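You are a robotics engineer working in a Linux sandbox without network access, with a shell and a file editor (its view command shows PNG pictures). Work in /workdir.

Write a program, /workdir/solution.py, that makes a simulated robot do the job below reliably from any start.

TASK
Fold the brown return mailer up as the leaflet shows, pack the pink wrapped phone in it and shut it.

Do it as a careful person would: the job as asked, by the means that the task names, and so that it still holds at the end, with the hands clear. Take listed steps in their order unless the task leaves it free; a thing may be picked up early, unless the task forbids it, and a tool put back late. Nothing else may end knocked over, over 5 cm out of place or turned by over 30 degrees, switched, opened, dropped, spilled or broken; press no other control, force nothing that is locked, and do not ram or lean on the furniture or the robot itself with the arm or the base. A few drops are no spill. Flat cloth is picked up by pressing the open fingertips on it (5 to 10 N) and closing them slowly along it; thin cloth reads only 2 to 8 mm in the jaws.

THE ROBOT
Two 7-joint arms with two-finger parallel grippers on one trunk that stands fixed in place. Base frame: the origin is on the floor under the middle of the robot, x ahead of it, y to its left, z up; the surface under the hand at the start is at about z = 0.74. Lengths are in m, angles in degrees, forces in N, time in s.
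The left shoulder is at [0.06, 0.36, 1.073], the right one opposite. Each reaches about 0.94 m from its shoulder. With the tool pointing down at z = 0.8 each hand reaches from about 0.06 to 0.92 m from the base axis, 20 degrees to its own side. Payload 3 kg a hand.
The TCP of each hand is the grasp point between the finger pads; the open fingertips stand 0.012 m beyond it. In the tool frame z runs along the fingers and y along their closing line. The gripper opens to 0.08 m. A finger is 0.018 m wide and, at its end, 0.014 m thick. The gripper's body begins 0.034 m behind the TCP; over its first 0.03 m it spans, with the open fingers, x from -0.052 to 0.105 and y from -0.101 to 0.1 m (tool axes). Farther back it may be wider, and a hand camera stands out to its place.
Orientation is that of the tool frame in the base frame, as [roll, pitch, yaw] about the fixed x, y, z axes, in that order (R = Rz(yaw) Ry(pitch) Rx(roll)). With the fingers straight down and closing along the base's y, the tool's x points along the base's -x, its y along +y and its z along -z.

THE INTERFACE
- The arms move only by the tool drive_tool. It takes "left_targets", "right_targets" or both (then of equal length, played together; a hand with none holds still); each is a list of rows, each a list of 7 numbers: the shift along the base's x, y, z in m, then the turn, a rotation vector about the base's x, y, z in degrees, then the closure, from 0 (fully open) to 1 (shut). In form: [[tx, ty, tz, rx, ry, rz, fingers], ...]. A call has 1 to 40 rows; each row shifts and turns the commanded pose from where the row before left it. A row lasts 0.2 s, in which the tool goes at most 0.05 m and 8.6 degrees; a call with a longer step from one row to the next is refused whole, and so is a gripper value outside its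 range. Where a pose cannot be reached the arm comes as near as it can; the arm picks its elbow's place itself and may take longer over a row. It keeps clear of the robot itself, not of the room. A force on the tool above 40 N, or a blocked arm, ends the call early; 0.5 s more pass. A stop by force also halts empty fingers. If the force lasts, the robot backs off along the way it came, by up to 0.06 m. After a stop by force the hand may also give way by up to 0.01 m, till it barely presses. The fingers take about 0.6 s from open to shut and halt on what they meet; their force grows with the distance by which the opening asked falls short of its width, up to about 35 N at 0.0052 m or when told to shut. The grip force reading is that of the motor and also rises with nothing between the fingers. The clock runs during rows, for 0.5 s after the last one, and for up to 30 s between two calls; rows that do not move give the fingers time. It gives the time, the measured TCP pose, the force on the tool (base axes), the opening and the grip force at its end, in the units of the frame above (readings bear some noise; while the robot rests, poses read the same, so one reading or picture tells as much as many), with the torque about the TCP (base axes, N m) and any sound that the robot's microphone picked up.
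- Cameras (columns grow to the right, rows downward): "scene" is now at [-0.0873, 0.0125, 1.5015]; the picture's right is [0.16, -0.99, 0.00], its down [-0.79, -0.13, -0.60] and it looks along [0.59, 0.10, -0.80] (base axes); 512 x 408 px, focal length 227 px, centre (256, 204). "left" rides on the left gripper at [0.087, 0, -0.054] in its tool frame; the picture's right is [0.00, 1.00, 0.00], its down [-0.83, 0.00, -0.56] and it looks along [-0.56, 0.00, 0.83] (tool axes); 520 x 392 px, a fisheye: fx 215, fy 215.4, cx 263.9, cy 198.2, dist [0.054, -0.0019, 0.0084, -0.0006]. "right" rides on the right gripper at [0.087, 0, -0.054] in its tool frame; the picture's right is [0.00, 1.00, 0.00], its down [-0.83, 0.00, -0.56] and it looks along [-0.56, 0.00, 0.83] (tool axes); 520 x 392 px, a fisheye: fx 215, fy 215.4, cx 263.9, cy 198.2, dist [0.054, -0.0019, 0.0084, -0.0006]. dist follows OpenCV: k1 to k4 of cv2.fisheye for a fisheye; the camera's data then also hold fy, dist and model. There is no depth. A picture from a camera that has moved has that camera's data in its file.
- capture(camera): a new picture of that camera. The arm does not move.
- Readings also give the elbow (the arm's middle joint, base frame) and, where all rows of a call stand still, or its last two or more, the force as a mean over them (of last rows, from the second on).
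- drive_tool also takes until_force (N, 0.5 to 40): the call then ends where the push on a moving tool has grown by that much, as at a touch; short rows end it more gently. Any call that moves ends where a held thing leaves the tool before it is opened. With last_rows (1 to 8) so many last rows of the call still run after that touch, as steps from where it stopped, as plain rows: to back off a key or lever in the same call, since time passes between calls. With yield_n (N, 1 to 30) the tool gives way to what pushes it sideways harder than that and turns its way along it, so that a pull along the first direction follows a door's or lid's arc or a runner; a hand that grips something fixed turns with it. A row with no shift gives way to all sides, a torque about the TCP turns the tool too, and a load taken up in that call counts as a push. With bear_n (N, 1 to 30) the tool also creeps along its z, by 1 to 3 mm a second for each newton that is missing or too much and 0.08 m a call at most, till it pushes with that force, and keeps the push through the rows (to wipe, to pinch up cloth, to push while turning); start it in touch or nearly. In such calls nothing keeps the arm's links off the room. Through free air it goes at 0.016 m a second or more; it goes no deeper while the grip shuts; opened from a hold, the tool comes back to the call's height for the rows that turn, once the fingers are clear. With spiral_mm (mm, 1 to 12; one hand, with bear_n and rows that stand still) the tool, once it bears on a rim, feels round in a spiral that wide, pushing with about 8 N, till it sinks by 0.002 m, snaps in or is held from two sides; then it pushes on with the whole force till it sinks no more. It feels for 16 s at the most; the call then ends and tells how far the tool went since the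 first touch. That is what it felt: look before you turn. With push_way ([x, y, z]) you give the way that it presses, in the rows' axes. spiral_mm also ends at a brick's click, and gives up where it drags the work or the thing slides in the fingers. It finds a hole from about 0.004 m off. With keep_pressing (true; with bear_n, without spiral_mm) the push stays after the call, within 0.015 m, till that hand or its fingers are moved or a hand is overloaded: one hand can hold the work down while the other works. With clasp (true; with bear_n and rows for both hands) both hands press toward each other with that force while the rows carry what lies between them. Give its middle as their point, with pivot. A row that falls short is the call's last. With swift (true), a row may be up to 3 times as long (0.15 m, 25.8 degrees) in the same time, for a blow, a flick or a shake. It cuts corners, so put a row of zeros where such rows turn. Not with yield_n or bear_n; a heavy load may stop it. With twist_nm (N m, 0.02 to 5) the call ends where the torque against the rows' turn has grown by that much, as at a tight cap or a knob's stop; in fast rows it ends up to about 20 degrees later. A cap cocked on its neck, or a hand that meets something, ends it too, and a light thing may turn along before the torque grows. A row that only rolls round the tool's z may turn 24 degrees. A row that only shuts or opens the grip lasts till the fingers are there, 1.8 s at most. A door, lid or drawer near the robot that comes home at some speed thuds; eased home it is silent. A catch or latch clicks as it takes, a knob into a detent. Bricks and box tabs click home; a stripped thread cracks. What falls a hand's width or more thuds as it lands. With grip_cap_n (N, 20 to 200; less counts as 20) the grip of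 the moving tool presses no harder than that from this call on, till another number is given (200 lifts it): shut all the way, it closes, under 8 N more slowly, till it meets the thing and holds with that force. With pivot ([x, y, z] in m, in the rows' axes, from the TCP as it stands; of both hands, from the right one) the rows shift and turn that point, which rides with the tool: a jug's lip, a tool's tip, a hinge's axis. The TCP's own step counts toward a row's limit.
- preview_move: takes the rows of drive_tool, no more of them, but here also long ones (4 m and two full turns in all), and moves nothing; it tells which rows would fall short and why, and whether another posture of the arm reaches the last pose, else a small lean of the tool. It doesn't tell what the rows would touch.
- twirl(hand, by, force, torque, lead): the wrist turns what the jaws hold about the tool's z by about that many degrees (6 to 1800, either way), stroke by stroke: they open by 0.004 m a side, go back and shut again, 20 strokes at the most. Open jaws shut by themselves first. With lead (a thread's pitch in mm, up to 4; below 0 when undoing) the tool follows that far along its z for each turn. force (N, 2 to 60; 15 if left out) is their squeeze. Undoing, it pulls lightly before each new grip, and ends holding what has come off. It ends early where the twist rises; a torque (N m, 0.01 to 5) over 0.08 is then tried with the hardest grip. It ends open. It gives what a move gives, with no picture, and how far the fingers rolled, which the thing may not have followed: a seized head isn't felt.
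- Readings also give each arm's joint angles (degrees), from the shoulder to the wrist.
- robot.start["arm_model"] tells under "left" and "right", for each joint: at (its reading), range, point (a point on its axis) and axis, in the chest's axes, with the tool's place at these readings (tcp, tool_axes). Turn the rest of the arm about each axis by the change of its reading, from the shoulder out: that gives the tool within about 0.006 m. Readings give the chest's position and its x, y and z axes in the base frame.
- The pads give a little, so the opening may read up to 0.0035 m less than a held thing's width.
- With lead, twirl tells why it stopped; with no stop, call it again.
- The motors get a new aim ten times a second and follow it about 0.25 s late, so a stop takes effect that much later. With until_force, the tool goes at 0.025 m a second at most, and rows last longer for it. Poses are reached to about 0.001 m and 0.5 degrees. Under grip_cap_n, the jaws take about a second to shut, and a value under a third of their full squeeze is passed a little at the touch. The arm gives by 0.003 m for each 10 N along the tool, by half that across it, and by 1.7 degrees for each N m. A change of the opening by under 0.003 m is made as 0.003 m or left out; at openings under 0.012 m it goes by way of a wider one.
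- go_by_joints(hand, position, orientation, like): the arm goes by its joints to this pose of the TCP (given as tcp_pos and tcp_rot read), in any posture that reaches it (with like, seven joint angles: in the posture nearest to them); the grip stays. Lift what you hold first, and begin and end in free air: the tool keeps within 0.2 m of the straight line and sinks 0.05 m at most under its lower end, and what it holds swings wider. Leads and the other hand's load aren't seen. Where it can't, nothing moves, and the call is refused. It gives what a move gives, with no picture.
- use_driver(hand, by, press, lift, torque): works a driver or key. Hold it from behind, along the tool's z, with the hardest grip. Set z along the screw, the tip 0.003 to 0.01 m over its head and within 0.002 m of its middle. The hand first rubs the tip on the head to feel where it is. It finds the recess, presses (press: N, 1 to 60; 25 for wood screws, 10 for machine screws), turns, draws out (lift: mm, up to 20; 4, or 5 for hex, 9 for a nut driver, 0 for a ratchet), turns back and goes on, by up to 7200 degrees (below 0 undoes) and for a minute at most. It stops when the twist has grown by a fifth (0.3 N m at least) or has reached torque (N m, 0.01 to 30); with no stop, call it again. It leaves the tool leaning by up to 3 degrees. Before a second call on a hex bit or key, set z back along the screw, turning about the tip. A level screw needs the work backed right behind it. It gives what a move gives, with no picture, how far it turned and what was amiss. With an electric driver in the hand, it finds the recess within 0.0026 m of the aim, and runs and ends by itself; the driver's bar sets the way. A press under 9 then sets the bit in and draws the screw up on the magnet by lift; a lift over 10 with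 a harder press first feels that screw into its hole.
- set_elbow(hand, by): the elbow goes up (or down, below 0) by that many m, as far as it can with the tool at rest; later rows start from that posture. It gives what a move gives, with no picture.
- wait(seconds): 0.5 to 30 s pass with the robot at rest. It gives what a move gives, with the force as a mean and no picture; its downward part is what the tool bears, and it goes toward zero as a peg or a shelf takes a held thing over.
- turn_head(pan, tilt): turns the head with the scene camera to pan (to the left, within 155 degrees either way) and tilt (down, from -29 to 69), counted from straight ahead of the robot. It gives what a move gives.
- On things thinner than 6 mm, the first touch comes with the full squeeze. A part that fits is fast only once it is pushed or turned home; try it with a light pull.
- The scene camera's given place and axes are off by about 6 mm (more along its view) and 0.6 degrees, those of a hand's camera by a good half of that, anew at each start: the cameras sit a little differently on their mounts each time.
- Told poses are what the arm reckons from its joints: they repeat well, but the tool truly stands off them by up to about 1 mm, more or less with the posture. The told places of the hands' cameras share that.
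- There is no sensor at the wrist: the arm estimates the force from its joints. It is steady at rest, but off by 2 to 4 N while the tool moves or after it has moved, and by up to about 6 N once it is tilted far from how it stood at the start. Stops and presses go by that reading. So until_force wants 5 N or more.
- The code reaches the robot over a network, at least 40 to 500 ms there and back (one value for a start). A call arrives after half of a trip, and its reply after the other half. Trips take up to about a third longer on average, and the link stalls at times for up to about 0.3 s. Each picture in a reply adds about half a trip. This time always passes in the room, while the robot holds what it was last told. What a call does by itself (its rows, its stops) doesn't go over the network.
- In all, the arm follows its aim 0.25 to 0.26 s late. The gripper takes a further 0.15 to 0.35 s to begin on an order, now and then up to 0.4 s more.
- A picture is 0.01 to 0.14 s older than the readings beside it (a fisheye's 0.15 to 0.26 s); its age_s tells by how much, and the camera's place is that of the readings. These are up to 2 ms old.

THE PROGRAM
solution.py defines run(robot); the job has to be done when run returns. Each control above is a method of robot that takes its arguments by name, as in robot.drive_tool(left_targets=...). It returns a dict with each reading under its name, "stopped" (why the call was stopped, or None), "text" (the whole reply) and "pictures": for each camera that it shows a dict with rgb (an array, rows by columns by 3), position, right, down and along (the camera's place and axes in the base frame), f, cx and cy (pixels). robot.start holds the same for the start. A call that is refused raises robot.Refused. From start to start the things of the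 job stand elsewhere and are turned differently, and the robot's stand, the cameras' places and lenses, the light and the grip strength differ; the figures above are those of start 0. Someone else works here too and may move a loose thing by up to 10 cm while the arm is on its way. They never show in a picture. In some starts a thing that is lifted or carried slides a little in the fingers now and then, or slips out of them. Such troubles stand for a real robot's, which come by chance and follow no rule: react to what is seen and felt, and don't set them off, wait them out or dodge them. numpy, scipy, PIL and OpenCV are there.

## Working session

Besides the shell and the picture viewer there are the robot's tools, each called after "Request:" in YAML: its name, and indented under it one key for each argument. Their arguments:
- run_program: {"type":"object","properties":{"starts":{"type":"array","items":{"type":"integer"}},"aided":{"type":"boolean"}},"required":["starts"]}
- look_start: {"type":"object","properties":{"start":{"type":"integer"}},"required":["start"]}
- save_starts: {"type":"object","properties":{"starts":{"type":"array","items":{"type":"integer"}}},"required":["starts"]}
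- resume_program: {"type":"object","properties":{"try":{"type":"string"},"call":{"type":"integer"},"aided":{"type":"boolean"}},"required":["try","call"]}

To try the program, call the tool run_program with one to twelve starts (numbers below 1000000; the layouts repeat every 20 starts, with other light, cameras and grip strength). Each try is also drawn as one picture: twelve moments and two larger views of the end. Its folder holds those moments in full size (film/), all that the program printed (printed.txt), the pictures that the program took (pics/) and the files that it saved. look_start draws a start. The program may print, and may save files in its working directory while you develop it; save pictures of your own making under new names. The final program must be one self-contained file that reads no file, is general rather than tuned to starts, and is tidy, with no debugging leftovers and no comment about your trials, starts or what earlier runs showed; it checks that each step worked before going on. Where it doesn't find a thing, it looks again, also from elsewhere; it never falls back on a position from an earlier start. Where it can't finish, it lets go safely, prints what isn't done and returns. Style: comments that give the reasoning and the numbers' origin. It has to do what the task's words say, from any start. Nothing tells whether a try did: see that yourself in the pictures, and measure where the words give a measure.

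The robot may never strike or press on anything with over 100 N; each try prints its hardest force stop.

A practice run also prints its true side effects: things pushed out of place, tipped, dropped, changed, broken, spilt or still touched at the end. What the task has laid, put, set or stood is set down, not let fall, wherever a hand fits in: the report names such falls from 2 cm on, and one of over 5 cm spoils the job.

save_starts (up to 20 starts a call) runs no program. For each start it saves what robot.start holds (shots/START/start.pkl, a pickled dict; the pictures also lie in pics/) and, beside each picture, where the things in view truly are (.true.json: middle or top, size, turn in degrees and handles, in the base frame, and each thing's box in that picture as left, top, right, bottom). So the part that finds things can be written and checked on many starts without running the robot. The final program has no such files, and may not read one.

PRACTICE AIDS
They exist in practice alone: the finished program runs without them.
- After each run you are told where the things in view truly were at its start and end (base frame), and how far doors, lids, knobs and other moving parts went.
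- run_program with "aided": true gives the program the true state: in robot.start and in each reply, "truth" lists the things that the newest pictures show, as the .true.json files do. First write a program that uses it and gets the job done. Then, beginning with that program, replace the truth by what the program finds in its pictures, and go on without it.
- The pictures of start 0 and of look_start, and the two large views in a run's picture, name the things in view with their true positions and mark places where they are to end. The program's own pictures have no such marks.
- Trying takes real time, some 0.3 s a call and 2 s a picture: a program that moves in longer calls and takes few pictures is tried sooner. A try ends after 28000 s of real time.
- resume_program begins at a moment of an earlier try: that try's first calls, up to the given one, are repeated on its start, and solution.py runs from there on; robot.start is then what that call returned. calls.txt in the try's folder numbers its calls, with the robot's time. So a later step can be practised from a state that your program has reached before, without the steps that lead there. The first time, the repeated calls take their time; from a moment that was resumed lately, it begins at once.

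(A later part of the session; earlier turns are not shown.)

```bash
cd /workdir; ls; ls src dev tmp | head -150; wc -l src/*; cat mk.sh; cat src/00_head.py src/10_arms.py
```

```text
__pycache__
dev
mk.sh
pics
runs
shots
solution.py
src
start0
tmp
dev:
cam.py
dry.py
e1.py
e10.py
e11.py
e12.py
e13.py
e14.py
e15.py
e16.py
e17.py
e18.py
e19.py
e2.py
e20.py
e21.py
e22.py
e23.py
e24.py
e25.py
e26.py
e27.py
e28.py
e29.py
e3.py
e30.py
e31.py
e32.py
e33.py
e34.py
e35.py
e36.py
e37.py
e38.py
e39.py
e4.py
e40.py
e41.py
e42.py
e43.py
e44.py
e45.py
e46.py
e47.py
e48.py
e49.py
e5.py
e50.py
e51.py
e52.py
e53.py
e54.py
e55.py
e56.py
e57.py
e6.py
e7.py
e8.py
e9.py
fk.py
geo3.py
hook.py
lib0.py
lib1.py
lib2.py
off.py
prim.py
t1.py

src:
00_head.py
10_arms.py
20_card.py
30_sight.py
40_poses.py
50_table.py

tmp:
a.png
b.png
col.py
f1.py
f2.py
f3.py
g.py
g2.py
g3.py
geo.py
ik1.py
lg.py
m.py
mont.png
mont.py
o.py
p.sh
p1.py
   53 src/00_head.py
  168 src/10_arms.py
  153 src/20_card.py
  300 src/30_sight.py
  196 src/40_poses.py
  193 src/50_table.py
 1063 total
#!/bin/bash
# usage: mk.sh [devfile...]  : builds solution.py from src/ (+ dev hooks)
cd /workdir
if [ $# -eq 0 ]; then cat src/*.py > solution.py; else cat src/*.py dev/hook.py "$@" > solution.py; fi
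python3 -m py_compile solution.py && echo built $(wc -l < solution.py)
"""Fold the return mailer as its leaflet shows, pack the phone in it and shut it.

Order of work: slide the flat blank to a free spot, raise the front and back walls, turn the
blank to face the robot, fold the four ears in, roll both side walls over into their slots, lay
the phone in, crease the lid's wings and tuck flap, and shut the lid.

Lengths are in mm, angles in degrees, forces in N. Most poses are given in the box frame: its
origin lies on the table under the middle of the base panel, x runs along the long side, y toward
the lid, z up. Side +1 is the end at +x, side -1 the other.
"""
from typing import NamedTuple

import cv2
import numpy as np
from scipy import ndimage
from scipy.spatial.transform import Rotation

LEFT, RIGHT = "left", "right"
HANDS = (LEFT, RIGHT)
OUTWARD = {LEFT: 1, RIGHT: -1}  # the sign of the base's y on each hand's own side
X, Y, Z = np.eye(3)


class Snag(Exception):
    """A step did not go as it should."""


def sin(degrees):
    return np.sin(np.radians(degrees))


def cos(degrees):
    return np.cos(np.radians(degrees))


def wrap(degrees):
    return (degrees + 180) % 360 - 180


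def vec(x, y, z=0.0):
    return np.array([x, y, z], float)


def spin(axis, degrees):
    """The matrix of a turn about a unit axis."""
    return Rotation.from_rotvec(np.asarray(axis, float) * degrees, degrees=True).as_matrix()


def steps(first, last, most):
    """Even values from just after first up to last, no more than most apart."""
    return np.linspace(first, last, max(1, int(np.ceil(abs(last - first) / most))) + 1)[1:]


# ---------------------------------------------------------------------------------------------
# The arms
# ---------------------------------------------------------------------------------------------

TIP = 12.4  # the fingertips stand this far beyond the TCP
HALF_FINGER = 9.0  # half of a finger's width, along the tool's x
FINGER = 14.0  # a finger's thickness, along the closing line
OPEN = 80.0
FAST = 45.0  # mm a row; the robot allows 50
TURN = 8.0  # degrees a row; the robot allows 8.6
# Elbows out, wrists in mid range: the arms then pass each other and have turn left both ways.
POSTURE_CAMERA_OUT = (10, 10, 20, 140, -30, 48, -38)
POSTURE_CAMERA_BACK = (30, 20, 20, 150, -20, 60, 40)


class Pose(NamedTuple):
    """Where a hand is to be, how wide its jaws are (None: as before) and how fast it goes there."""

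    p: np.ndarray
    R: np.ndarray
    w: float = None
    speed: float = FAST

    def moved(self, shift):
        return self._replace(p=self.p + shift)

    def turned(self, turn, about=(0, 0, 0)):
        return self._replace(p=about + turn @ (self.p - about), R=turn @ self.R)

    def jaws(self, width):
        return self._replace(w=width)

    def slow(self, speed):
        return self._replace(speed=speed)


def leaning(toward, degrees, camera):
    """A hand whose wrist leans that far toward a level direction, its camera on the given side."""
    z = -Z * cos(degrees) - np.asarray(toward) * sin(degrees)
    x = camera - z * (camera @ z)
    x = x / np.linalg.norm(x)
    return np.column_stack([x, np.cross(z, x), z])


def upright(camera):
    return leaning(X, 0, camera)


def touching(point, R, width, corner=0.0):
    """The pose whose fingertips are at point; corner picks their edge along the tool's x."""
    return Pose(point - R @ (corner, 0, TIP), R, width)


def descent(pose, height=22):
    """Down to a pose on the table or the card: the last 7 mm slowly, as the arm lags its aim."""
    return [pose.moved(Z * height).slow(25), pose.moved(Z * 7).slow(8), pose.slow(2)]


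class Arms:
    """Moves the hands through poses that are given in the current frame."""

    def __init__(self, robot):
        self.robot = robot
        self.reply = robot.start
        self.clicks = 0
        self.table = {hand: 740.0 for hand in HANDS}  # as each arm reckons it; set by touch
        self.set_frame(0, 0, 0)
        self.aim = {}
        for hand in HANDS:
            self.aim[hand] = self.reading(hand)

    def set_frame(self, x, y, yaw):
        self.origin, self.axes = vec(x, y), spin(Z, yaw)

    def to_base(self, hand, pose):
        return pose.turned(self.axes).moved(self.origin + Z * self.table[hand])

    def to_frame(self, hand, pose):
        return pose.moved(-self.origin - Z * self.table[hand]).turned(self.axes.T)

    def reading(self, hand):
        R = Rotation.from_euler("xyz", self.reply[hand + "_tcp_rot"], degrees=True).as_matrix()
        return Pose(np.multiply(self.reply[hand + "_tcp_pos"], 1000), R, self.width(hand))

    def aimed(self, hand):
        return self.to_frame(hand, self.aim[hand]).slow(FAST)

    def actual(self, hand):
        return self.to_frame(hand, self.reading(hand))

    def width(self, hand):
        return 1000 * self.reply[hand + "_gripper_width"]

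    def force(self, hand):
        return self.axes.T @ self.reply[hand + "_ft_force"]

    def resync(self, hand):
        """Rows are relative, so take the reading as the aim whenever the hand bears on nothing."""
        self.aim[hand] = self.reading(hand).jaws(self.aim[hand].w)

    def rows(self, hand, way):
        rows, last = [], self.aim[hand]
        for pose in way:
            pose = self.to_base(hand, pose.jaws(last.w) if pose.w is None else pose)
            shift = pose.p - last.p
            turn = Rotation.from_matrix(pose.R @ last.R.T).as_rotvec(degrees=True)
            count = max(np.linalg.norm(shift) / pose.speed, np.linalg.norm(turn) / TURN)
            count = max(1, int(np.ceil(count - 1e-6)))
            closure = np.clip(1 - pose.w / OPEN, 0, 1)
            rows += [np.r_[shift / count / 1000, turn / count, closure].tolist()] * count
            last = pose
        return rows, last

    def move(self, ways, still=0, free=False):
        """Play a list of poses for each hand named; free says that they end in free air."""
        rows, ends = {}, {}
        for hand, way in ways.items():
            rows[hand], ends[hand] = self.rows(hand, way)
        total = max(map(len, rows.values())) + still
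        for own in rows.values():
            own += [[0.0] * 6 + own[-1][6:]] * (total - len(own))
        for first in range(0, total, 40):
            self.take(self.robot.drive_tool(
                **{hand + "_targets": own[first:first + 40] for hand, own in rows.items()}))
            if self.reply["stopped"]:
                return self.stopped(ways, ends, still, free)
        self.aim.update(ends)
        for hand in ways:
            # The hardest push asked for here bends an arm by about 10 mm.
            if np.linalg.norm(self.reading(hand).p - self.aim[hand].p) > (6 if free else 16):
                self.resync(hand)
                raise Snag(f"the {hand} hand did not get where it was sent")
            if free:
                self.resync(hand)

    def stopped(self, ways, ends, still, free):
        for hand in ways:
            self.aim[hand] = self.reading(hand).jaws(ends[hand].w)
        # Card that gives way between closing jaws is reported as lost, though nothing was held.
        rest = max(np.linalg.norm(ends[hand].p - self.aim[hand].p) for hand in ways)
        if "left the tool" not in self.reply["stopped"] or rest > 15:
            raise Snag(self.reply["stopped"])
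        self.move({hand: [way[-1].slow(5)] for hand, way in ways.items()}, still, free)

    def take(self, reply):
        self.reply = reply
        self.clicks += "click" in reply["text"]

    def go(self, hand, way, still=0, free=False):
        self.move({hand: way}, still, free)

    def grip(self, hand, width):
        """Two more rows pass, since the jaws begin up to 0.4 s late."""
        self.go(hand, [self.aimed(hand).jaws(width)], still=2)

    def wait(self, seconds):
        self.take(self.robot.wait(seconds=seconds))

    def unwind(self, hand, posture):
        """Bring the joints back near a posture with the hand where it is, if they have drifted."""
        if np.abs(np.subtract(self.reply[hand + "_joint angles"], posture)).max() < 45:
            return
        self.take(self.robot.go_by_joints(
            hand=hand, position=self.reply[hand + "_tcp_pos"],
            orientation=self.reply[hand + "_tcp_rot"], like=list(posture)))
        self.resync(hand)
```

```bash
cd /workdir; cat src/20_card.py src/30_sight.py
```

```text
# ---------------------------------------------------------------------------------------------
# The mailer and the hands as shapes
# ---------------------------------------------------------------------------------------------

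# Sizes of the blank, measured in rectified pictures of it. The creases lie at mid thickness.
HALF_CARD = 1.5
HALF_LENGTH = 93.3  # middle of the base to a side wall's crease
HALF_WIDTH = 51.5  # middle of the base to the front or back wall's crease
FRONT_HEIGHT = 44.0
BACK_HEIGHT = 45.0
EAR_CREASE = 90.0
OUTER_HEIGHT, TOP_WIDTH, INNER_HEIGHT = 45.1, 6.8, 41.3  # the three strips of a side wall
SIDE_FLAP = OUTER_HEIGHT + TOP_WIDTH + INNER_HEIGHT
LID_DEPTH = 99.8
WING_CREASE = 82.0
TUCK_DEPTH = 39.0
LID_FLAP = BACK_HEIGHT + LID_DEPTH + TUCK_DEPTH
SIDES = (1, -1)


class Panel(NamedTuple):
    """Its plane has u along its crease and v away from it; way turns the parent's axes to these."""

    parent: str
    crease: tuple
    way: float
    outline: list


def named(part, side):
    return f"{part} {side:+d}"


def mirrored(half):
    return half + [(-u, v) for u, v in reversed(half)]


def make_panels():
    def strip(half, depth):
        return mirrored([(half, 0), (half, depth)])

    panels = {
        "base": Panel(None, (0, 0), 0, mirrored([(HALF_LENGTH, -HALF_WIDTH), (HALF_LENGTH, HALF_WIDTH)])),
        "front": Panel("base", (0, -HALF_WIDTH), 180, mirrored(
            [(EAR_CREASE, 0), (EAR_CREASE, FRONT_HEIGHT), (11, FRONT_HEIGHT), (7, 37), (2, 34)])),
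        "back": Panel("base", (0, HALF_WIDTH), 0, strip(EAR_CREASE, BACK_HEIGHT)),
        "lid": Panel("back", (0, BACK_HEIGHT), 0, strip(WING_CREASE, LID_DEPTH)),
        "tuck": Panel("lid", (0, LID_DEPTH), 0, mirrored(
            [(76, 0), (76, 17), (73, 28), (65, 36), (54, TUCK_DEPTH)])),
    }
    ear = [(1.6, 0), (42.6, 0), (42.6, 22), (28, 46), (1.6, 46)]
    wing = [(1, 0), (93, 0), (81, 34), (42, 34), (20, 23), (8, 13)]
    inner = mirrored([(48, 0), (46, INNER_HEIGHT), (10, INNER_HEIGHT), (9, 46)])
    for s in SIDES:
        outer, top = named("outer", s), named("top", s)
        panels.update({
            outer: Panel("base", (s * HALF_LENGTH, 0), -90 * s, strip(51, OUTER_HEIGHT)),
            top: Panel(outer, (0, OUTER_HEIGHT), 0, strip(50, TOP_WIDTH)),
            named("inner", s): Panel(top, (0, TOP_WIDTH), 0, inner),
            named("front ear", s): Panel("front", (-s * EAR_CREASE, 0), 90 * s, [(s * u, v) for u, v in ear]),
            named("back ear", s): Panel("back", (s * EAR_CREASE, 0), -90 * s, [(-s * u, v) for u, v in ear]),
            named("wing", s): Panel("lid", (s * WING_CREASE, 0), -90 * s, [(-s * u, v) for u, v in wing]),
        })
    return panels


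PANELS = make_panels()
CREASES = list(PANELS)[1:]


def lineage(name):
    return [name] + lineage(PANELS[name].parent) if name else []


def rim_samples(spacing=5.0):
    """Points along every outline: their panel, place and tangent, and the panel's creases."""
    owner, place, tangent = [], [], []
    for index, panel in enumerate(PANELS.values()):
        corners = np.array([vec(u, v) for u, v in panel.outline])
        for a, b in zip(corners, np.roll(corners, -1, axis=0)):
            count = int(np.ceil(np.linalg.norm(b - a) / spacing))
            # The corner itself has no one tangent; it serves only for drawing.
            for share in np.r_[0, (np.arange(count) + 0.5) / count]:
                owner.append(index)
                place.append(a + share * (b - a))
                tangent.append((b - a) / np.linalg.norm(b - a) * (share > 0))
    return np.array(owner), np.array(place), np.array(tangent)


RIM_OWNER, RIM_PLACE, RIM_TANGENT = rim_samples()
RIM_STARTS = np.flatnonzero(np.diff(RIM_OWNER)) + 1
# MOVES[panel, crease]: whether turning the crease carries the panel along.
MOVES = np.array([[crease in lineage(name) for crease in CREASES] for name in PANELS])


def flat_blank(x, y, yaw, z):
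    """A state of the mailer: its pose, how far it rocks about the back crease, each crease's angle."""
    return dict(dict.fromkeys(CREASES, 0.0), x=x, y=y, z=z, yaw=yaw, rock=0.0)


def panel_frames(state):
    """Origins and axes of all panels in the base frame."""
    level = spin(Z, state["yaw"])
    axes = level @ spin(X, state["rock"])
    pivot = vec(0, HALF_WIDTH)
    frames = {"base": (vec(state["x"], state["y"], state["z"] + HALF_CARD) + (level - axes) @ pivot, axes)}
    for name in CREASES:
        panel = PANELS[name]
        origin, axes = frames[panel.parent]
        a, b = panel.way, state[name]
        bend = np.array([[cos(a), -sin(a) * cos(b), sin(a) * sin(b)],
                         [sin(a), cos(a) * cos(b), -cos(a) * sin(b)],
                         [0, sin(b), cos(b)]])
        frames[name] = (origin + axes @ vec(*panel.crease), axes @ bend)
    origins, axes = zip(*frames.values())
    return np.array(origins), np.array(axes)


def rim(state):
    """The rim samples in the base frame, with their tangents and their panels' normals."""
    origins, axes = panel_frames(state)
    own = axes[RIM_OWNER]
    return (origins[RIM_OWNER] + np.einsum("nij,nj->ni", own, RIM_PLACE),
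            np.einsum("nij,nj->ni", own, RIM_TANGENT), own[:, :, 2])


def hand_blocks(width):
    """A hand as blocks (low corner, high corner) in its tool frame."""
    half = width / 2
    blocks = [((-32, -102, -100), (32, 102, -44)), ((-22, -102, -44), (22, 102, -34)),  # body
              ((-52, -17, -83), (-26, 17, -42)),  # the box opposite the camera
              ((-50, -50, -270), (50, 50, -100)),  # wrist
              ((-9, half, -6), (9, half + 14, TIP)), ((-9, -half - 14, -6), (9, -half, TIP)),
              ((-11, half + 2, -34), (11, half + 26, -6)), ((-11, -half - 26, -34), (11, -half - 2, -6)),
              ((30, -18, -80), (105, 18, -44))]  # camera; must stay last
    return np.array(blocks, float)


def block_points(low, high, spacing):
    lines = [np.linspace(a, b, int(np.ceil((b - a) / spacing)) + 1) for a, b in zip(low, high)]
    return np.stack(np.meshgrid(*lines), axis=-1).reshape(-1, 3)


def hand_points(pose):
    return np.vstack([block_points(*block, 35) for block in hand_blocks(pose.w)]) @ pose.R.T + pose.p


def lowest(points, cell=15):
    """Of the points over each cell of the table, the lowest."""
    points = points[np.argsort(points[:, 2])]
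    return points[np.unique(np.floor(points[:, :2] / cell), axis=0, return_index=True)[1]]


# ---------------------------------------------------------------------------------------------
# Seeing
# ---------------------------------------------------------------------------------------------

# Hues are log ratios of the channels, taken against the table in the same picture. That cancels
# light and colour cast: in log(red / blue) grey lies 0.5 above the table and the card 0.95.
CARD_HUE = 0.95
MOUNT_SPREAD = {"scene": (8.0, 0.7), LEFT: (4.0, 0.45), RIGHT: (4.0, 0.45)}  # mm, degrees
FISHEYE_RIM = 250  # px; beyond it the fisheye's picture is black


class View:
    """A picture with its camera. mounts maps each camera to its error: 3 shifts, then 3 turns."""

    def __init__(self, camera, picture, hands, mounts):
        self.camera, self.picture, self.mounts = camera, picture, mounts
        self.told_place = np.multiply(picture["position"], 1000)
        told = np.column_stack([picture["right"], picture["down"], picture["along"]])
        self.told_axes = Rotation.from_matrix(told).as_matrix()
        self.fisheye = picture.get("model") == "fisheye"
        self.focal = np.array([picture["f"], picture.get("fy", picture["f"])])
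        self.centre = np.array([picture["cx"], picture["cy"]])
        self.shape = picture["rgb"].shape[:2]
        self.hidden = self.hidden_by(hands)
        self.sort_colours()

    def sort_colours(self):
        # The 8 keeps the grain of dark pixels from swinging the ratios.
        rgb = cv2.GaussianBlur(self.picture["rgb"].astype(np.float32), (0, 0), 0.7) + 8
        red, green, blue = np.log(rgb).transpose(2, 0, 1)
        warm, greenish = red - blue, green - (red + blue) / 2
        bluish = (warm < -0.25) & ~self.hidden
        if bluish.sum() < 500:
            raise Snag("the table is not in the picture")
        table = np.median(warm[bluish])
        self.brown = (warm - table) / CARD_HUE
        # The wrapping lacks green by 0.2 to 0.25 against table and card alike.
        self.pink = (greenish - np.median(greenish[bluish]) < -0.12) & (self.brown > 0.5) & (self.brown < 1.15)
        # Nil on card of any brightness, its dark cut edges included, and linear across a blur.
        self.not_card = rgb[..., 2] - rgb[..., 0] * np.float32(np.exp(-table - CARD_HUE))
        self.evidence = np.clip((self.brown - 0.74) * 5, -1, 1) * ~(self.hidden | self.pink)

    def place(self):
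        mount = self.mounts[self.camera]
        turn = Rotation.from_rotvec(mount[3:], degrees=True).as_matrix()
        return self.told_place + self.told_axes @ mount[:3], self.told_axes @ turn

    def distort(self, angle):
        return angle * np.polyval([*self.picture["dist"][::-1], 1], angle ** 2)

    def pixels(self, points):
        origin, axes = self.place()
        local = (points - origin) @ axes
        if self.fisheye:
            radius = np.maximum(np.hypot(local[..., 0], local[..., 1]), 1e-9)
            scale = self.distort(np.minimum(np.arctan2(radius, local[..., 2]), 1.7)) / radius
        else:
            scale = 1 / np.maximum(local[..., 2], 20)
        return local[..., :2] * scale[..., None] * self.focal + self.centre

    def rays(self, pixels):
        flat = (pixels - self.centre) / self.focal
        if self.fisheye:
            radius = np.maximum(np.linalg.norm(flat, axis=-1, keepdims=True), 1e-9)
            angles = np.linspace(0, 1.7, 200)
            angle = np.interp(radius, self.distort(angles), angles)
            local = np.concatenate([flat / radius * np.sin(angle), np.cos(angle)], axis=-1)
        else:
            local = np.concatenate([flat, np.ones_like(flat[..., :1])], axis=-1)
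        return local @ self.place()[1].T

    def hidden_by(self, hands):
        """The pixels that show a hand, or nothing at all; worked out on every fourth."""
        rows, columns = self.shape
        grid = np.stack(np.meshgrid(np.arange(1.5, columns, 4), np.arange(1.5, rows, 4)), axis=-1)
        rays, origin = self.rays(grid), self.place()[0]
        hidden = self.fisheye & (np.linalg.norm(grid - self.centre, axis=-1) > FISHEYE_RIM)
        for hand, pose in hands.items():
            start, along = (origin - pose.p) @ pose.R, rays @ pose.R + 1e-9
            for low, high in hand_blocks(pose.w)[:-1 if hand == self.camera else None]:
                a, b = (low - 2 - start) / along, (high + 2 - start) / along
                enter, leave = np.minimum(a, b).max(-1), np.maximum(a, b).min(-1)
                hidden |= (enter < leave) & (leave > 0)
        hidden = cv2.dilate(hidden.astype(np.uint8), np.ones((3, 3), np.uint8))
        return cv2.resize(hidden, (columns, rows), interpolation=cv2.INTER_NEAREST) > 0

    @staticmethod
    def sample(image, pixels, outside=0.0):
        pixels = pixels.astype(np.float32)
        return cv2.remap(image.astype(np.float32, copy=False), pixels[..., 0], pixels[..., 1],
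                         cv2.INTER_LINEAR, borderValue=outside)

    def silhouette(self, points, normals):
        mask = np.zeros(self.shape, np.uint8)
        for depth in np.linspace(-HALF_CARD, HALF_CARD, 3):
            outlines = np.round(self.pixels(points + depth * normals) * 8).astype(np.int32)
            for outline in np.split(outlines, RIM_STARTS):
                cv2.fillPoly(mask, [outline], 1, shift=3)
        return mask

    def edges(self, points, tangents, normals, reach):
        """Match the silhouette of the model with the card's edges within reach px.

        Returns the samples that should show, their points, the picture's normals there and the
        distances to the edges found (nan where there is none).
        """
        middle = self.pixels(points)
        along = self.pixels(points + tangents) - middle
        length = np.linalg.norm(along, axis=1, keepdims=True)
        across = along[:, ::-1] * (1, -1) / np.maximum(length, 1e-9)
        # Each sample may bound the silhouette to either side, with the face that lies that way.
        index = np.tile(np.flatnonzero(length[:, 0] > 0.08), 2)
        across = across[index] * np.repeat((1, -1), len(index) // 2)[:, None]
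        face = np.sign(((self.pixels(points + normals) - middle)[index] * across).sum(1))
        corner = points[index] + HALF_CARD * face[:, None] * normals[index]
        start = self.pixels(corner)
        probes = start[:, None] + np.array([2.0, 4.0])[:, None] * across[:, None]
        covered = self.silhouette(points, normals) | self.hidden
        shows = self.sample(covered, probes, 1.0).max(1) < 0.5
        shows &= self.sample(self.hidden, (start - 3 * across)[:, None], 1.0)[:, 0] < 0.5
        index, corner, across, start = index[shows], corner[shows], across[shows], start[shows]
        if not len(index):
            return index, corner, across, np.zeros(0)
        offsets = np.arange(-reach - 3, reach + 4)
        line = start[:, None] + offsets[:, None] * across[:, None]
        level, brown = self.sample(self.not_card, line), self.sample(self.brown, line)
        slope = np.gradient(level, axis=1)
        before, here, after = slope[:, 2:-4], slope[:, 3:-3], slope[:, 4:-2]
        inside = np.maximum(brown[:, :-6], brown[:, 1:-5])
        outside = np.minimum(brown[:, 6:], brown[:, 5:-1])
        good = (here >= before) & (here > after) & (here > 1.5) & (inside > 0.66) & (outside < 0.62)
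        good &= inside - outside > 0.3
        merit = good * np.sqrt(np.abs(here)) * np.exp(-(offsets[3:-3] / reach) ** 2)
        best = np.arange(len(index)), merit.argmax(1)
        curve = np.minimum(before[best] - 2 * here[best] + after[best], -1e-6)
        distance = offsets[3:-3][best[1]] + (before[best] - after[best]) / (2 * curve)
        return index, corner, across, np.where(good[best], distance, np.nan)


def overlap(views, state):
    """How well the model's silhouettes cover what is brown, in pixels."""
    points, _, normals = rim(state)
    return sum(float((view.silhouette(points, normals) * view.evidence).sum()) for view in views)


def square(half, spacing):
    """Level shifts on a square grid about zero."""
    line = np.arange(-half, half + 1e-6, spacing)
    return np.array([vec(x, y) for x in line for y in line])


def search(views, state, shifts, turns):
    """The state, shifted and turned so that most of its surface falls on brown."""
    points = rim(state)[0]
    middles = np.array([part.mean(0) for part in np.split(points, RIM_STARTS)])[RIM_OWNER]
    origin = vec(state["x"], state["y"])
    surface = (0.85 * points + 0.15 * middles)[::8] - origin
    scores = np.zeros((len(turns), len(shifts)))
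    for row, turn in zip(scores, turns):
        places = surface @ spin(Z, turn).T + origin + shifts[:, None]
        for view in views:
            row += view.sample(view.evidence, view.pixels(places)).mean(1)
    # Among equals, the smallest change.
    scores -= 1e-5 * (np.abs(turns)[:, None] + np.linalg.norm(shifts, axis=1))
    turn, shift = np.unravel_index(scores.argmax(), scores.shape)
    return dict(state, x=state["x"] + shifts[shift, 0], y=state["y"] + shifts[shift, 1],
                yaw=wrap(state["yaw"] + turns[turn]))


def scan(views, state, creases):
    """Try each crease at all its angles. One that the silhouettes can't tell stays as expected."""
    expected, state = state, dict(state)
    for crease in list(creases) * 2:
        angles = np.r_[state[crease], np.arange(-72 if crease == "lid" else -24, 115, 6.0)]
        scores = [overlap(views, dict(state, **{crease: angle})) for angle in angles]
        state[crease] = angles[np.argmax(scores - 1.5 * np.abs(angles - expected[crease]))]
    return state


def motions(state, keys, index, points):
    """How the given rim points move with one unit of each of the keys of a state."""
    origins, axes = panel_frames(state)
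    per_degree = np.radians(1)
    columns = []
    for key in keys:
        if key in ("x", "y", "z"):
            columns.append(np.broadcast_to(np.eye(3)["xyz".index(key)], points.shape))
        elif key == "yaw":
            columns.append(np.cross(Z, points - vec(state["x"], state["y"])) * per_degree)
        else:
            # The blank rocks about the back wall's crease, as a whole.
            panel = list(PANELS).index("back" if key == "rock" else key)
            carried = True if key == "rock" else MOVES[RIM_OWNER[index], panel - 1][:, None]
            columns.append(np.cross(axes[panel][:, 0], points - origins[panel]) * per_degree * carried)
    return np.stack(columns, axis=-1)


class Fit(NamedTuple):
    state: dict
    doubt: dict  # the standard error left in each key that was free
    found: np.ndarray  # for each panel, how many edge points were found where the model has them
    sought: np.ndarray  # ... and how many should have shown

    def support(self, *names):
        panels = [list(PANELS).index(name) for name in names or PANELS]
        return self.found[panels].sum() / max(self.sought[panels].sum(), 1)


def fit(views, state, spread, reaches=(10, 7, 5, 3, 3), calibrate=False):
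    """Gauss-Newton fit of the model's silhouettes to the card's edges in all views.

    spread gives the keys that may change, each with its prior standard deviation. With calibrate,
    the errors of the cameras' mounts are fitted too, and changed in place.
    """
    keys, state = list(spread), dict(state)
    cameras = sorted({view.camera for view in views}) if calibrate else []
    mounts = views[0].mounts
    prior = np.r_[[spread[key] for key in keys], *[np.repeat(MOUNT_SPREAD[c], 3) for c in cameras]]
    gone = np.r_[np.zeros(len(keys)), *[mounts[c] for c in cameras]]
    for reach in reaches:
        normal, pull = np.diag(prior ** -2.0), -gone / prior ** 2
        found, sought = np.zeros((2, len(PANELS)))
        shape = rim(state)
        for view in views:
            index, points, across, distance = view.edges(*shape, reach)
            sought += np.bincount(RIM_OWNER[index], minlength=len(PANELS))
            found += np.bincount(RIM_OWNER[index], np.abs(distance) < 1.5, len(PANELS))
            seen = ~np.isnan(distance)
            if seen.sum() < 5:
                continue
            index, points, across, distance = index[seen], points[seen], across[seen], distance[seen]
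            here = view.pixels(points)
            gradient = np.column_stack([((view.pixels(points + e) - here) * across).sum(1) for e in (X, Y, Z)])
            jacobian = np.zeros((len(index), len(prior)))
            jacobian[:, :len(keys)] = np.einsum("ni,nik->nk", gradient, motions(state, keys, index, points))
            if calibrate:
                origin, axes = view.place()
                first = len(keys) + 6 * cameras.index(view.camera)
                jacobian[:, first:first + 3] = -gradient @ axes
                jacobian[:, first + 3:first + 6] = np.radians(np.cross(gradient, points - origin) @ axes)
            # Neighbours on an edge err alike, so each counts as if it were good to 1.5 px only.
            weight = 1 / (1 + (distance / (reach / 3)) ** 2) ** 2 / 1.5 ** 2
            normal += jacobian.T @ (jacobian * weight[:, None])
            pull += jacobian.T @ (distance * weight)
        change = np.linalg.solve(normal, pull)
        gone += change
        for key, value in zip(keys, change):
            state[key] += value
        for camera, value in zip(cameras, change[len(keys):].reshape(-1, 6)):
            mounts[camera] += value
    return Fit(state, dict(zip(keys, np.sqrt(np.diag(np.linalg.inv(normal))))), found, sought)


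PHONE_LENGTH, PHONE_WIDTH, PHONE_HEIGHT = 126.0, 56.0, 22.0
SLEEVE_LENGTH = 110.0  # the pink part; the phone's black end stands out of it


class Phone(NamedTuple):
    middle: np.ndarray  # in the base frame, with z = 0
    yaw: float

    def outline(self):
        return block_points(-vec(PHONE_LENGTH, PHONE_WIDTH) / 2, vec(PHONE_LENGTH, PHONE_WIDTH) / 2, 14) \
            @ spin(Z, self.yaw).T + self.middle


def find_phone(views, floor):
    """The phone, if it lies level at that height, from the nearest view that shows all of it."""
    found = []
    for view in views:
        pink = view.pink & ~view.hidden
        count, labels = cv2.connectedComponents(cv2.dilate(pink.astype(np.uint8), np.ones((3, 3), np.uint8)))
        sizes = np.bincount(labels[pink], minlength=count)
        for label in np.flatnonzero(sizes > 60):
            hull = cv2.convexHull(np.argwhere(pink & (labels == label))[:, ::-1].astype(np.int32))
            inside = cv2.fillConvexPoly(np.zeros(view.shape, np.uint8), hull, 1) > 0
            # Red parts have a pink fringe, but are red within.
            if sizes[label] < 0.25 * inside.sum() or (view.brown[inside] > 1.3).mean() > 0.1:
                continue
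            origin, rays = view.place()[0], view.rays(hull[:, 0].astype(float))
            if rays[:, 2].max() > -0.2:
                continue
            # A block's plan is where its silhouette, cast on its top and on its bottom, overlaps.
            top, bottom = ((origin + rays * (floor + z - origin[2]) / rays[:, 2:])[:, :2].astype(np.float32)
                           for z in (PHONE_HEIGHT - 3, 5))
            area, plan = cv2.intersectConvexConvex(top, bottom)
            if area < 100:
                continue
            middle, size, yaw = cv2.minAreaRect(plan)
            if abs(max(size) - SLEEVE_LENGTH) > 12 or abs(min(size) - PHONE_WIDTH) > 12:
                continue
            yaw += 90 * (size[0] < size[1])
            along = spin(Z, yaw) @ X
            ends = vec(*middle, floor + 17) + np.outer((1, -1), along) * (SLEEVE_LENGTH / 2 + 9)
            light = view.sample(view.picture["rgb"].max(axis=2), view.pixels(ends)[None], 255)[0]
            middle = vec(*middle) + along * np.sign(light[1] - light[0]) * (PHONE_LENGTH - SLEEVE_LENGTH) / 2
            found.append((np.linalg.norm(middle + Z * floor - origin), Phone(middle, yaw)))
    return min(found, key=lambda entry: entry[0])[1] if found else None
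```

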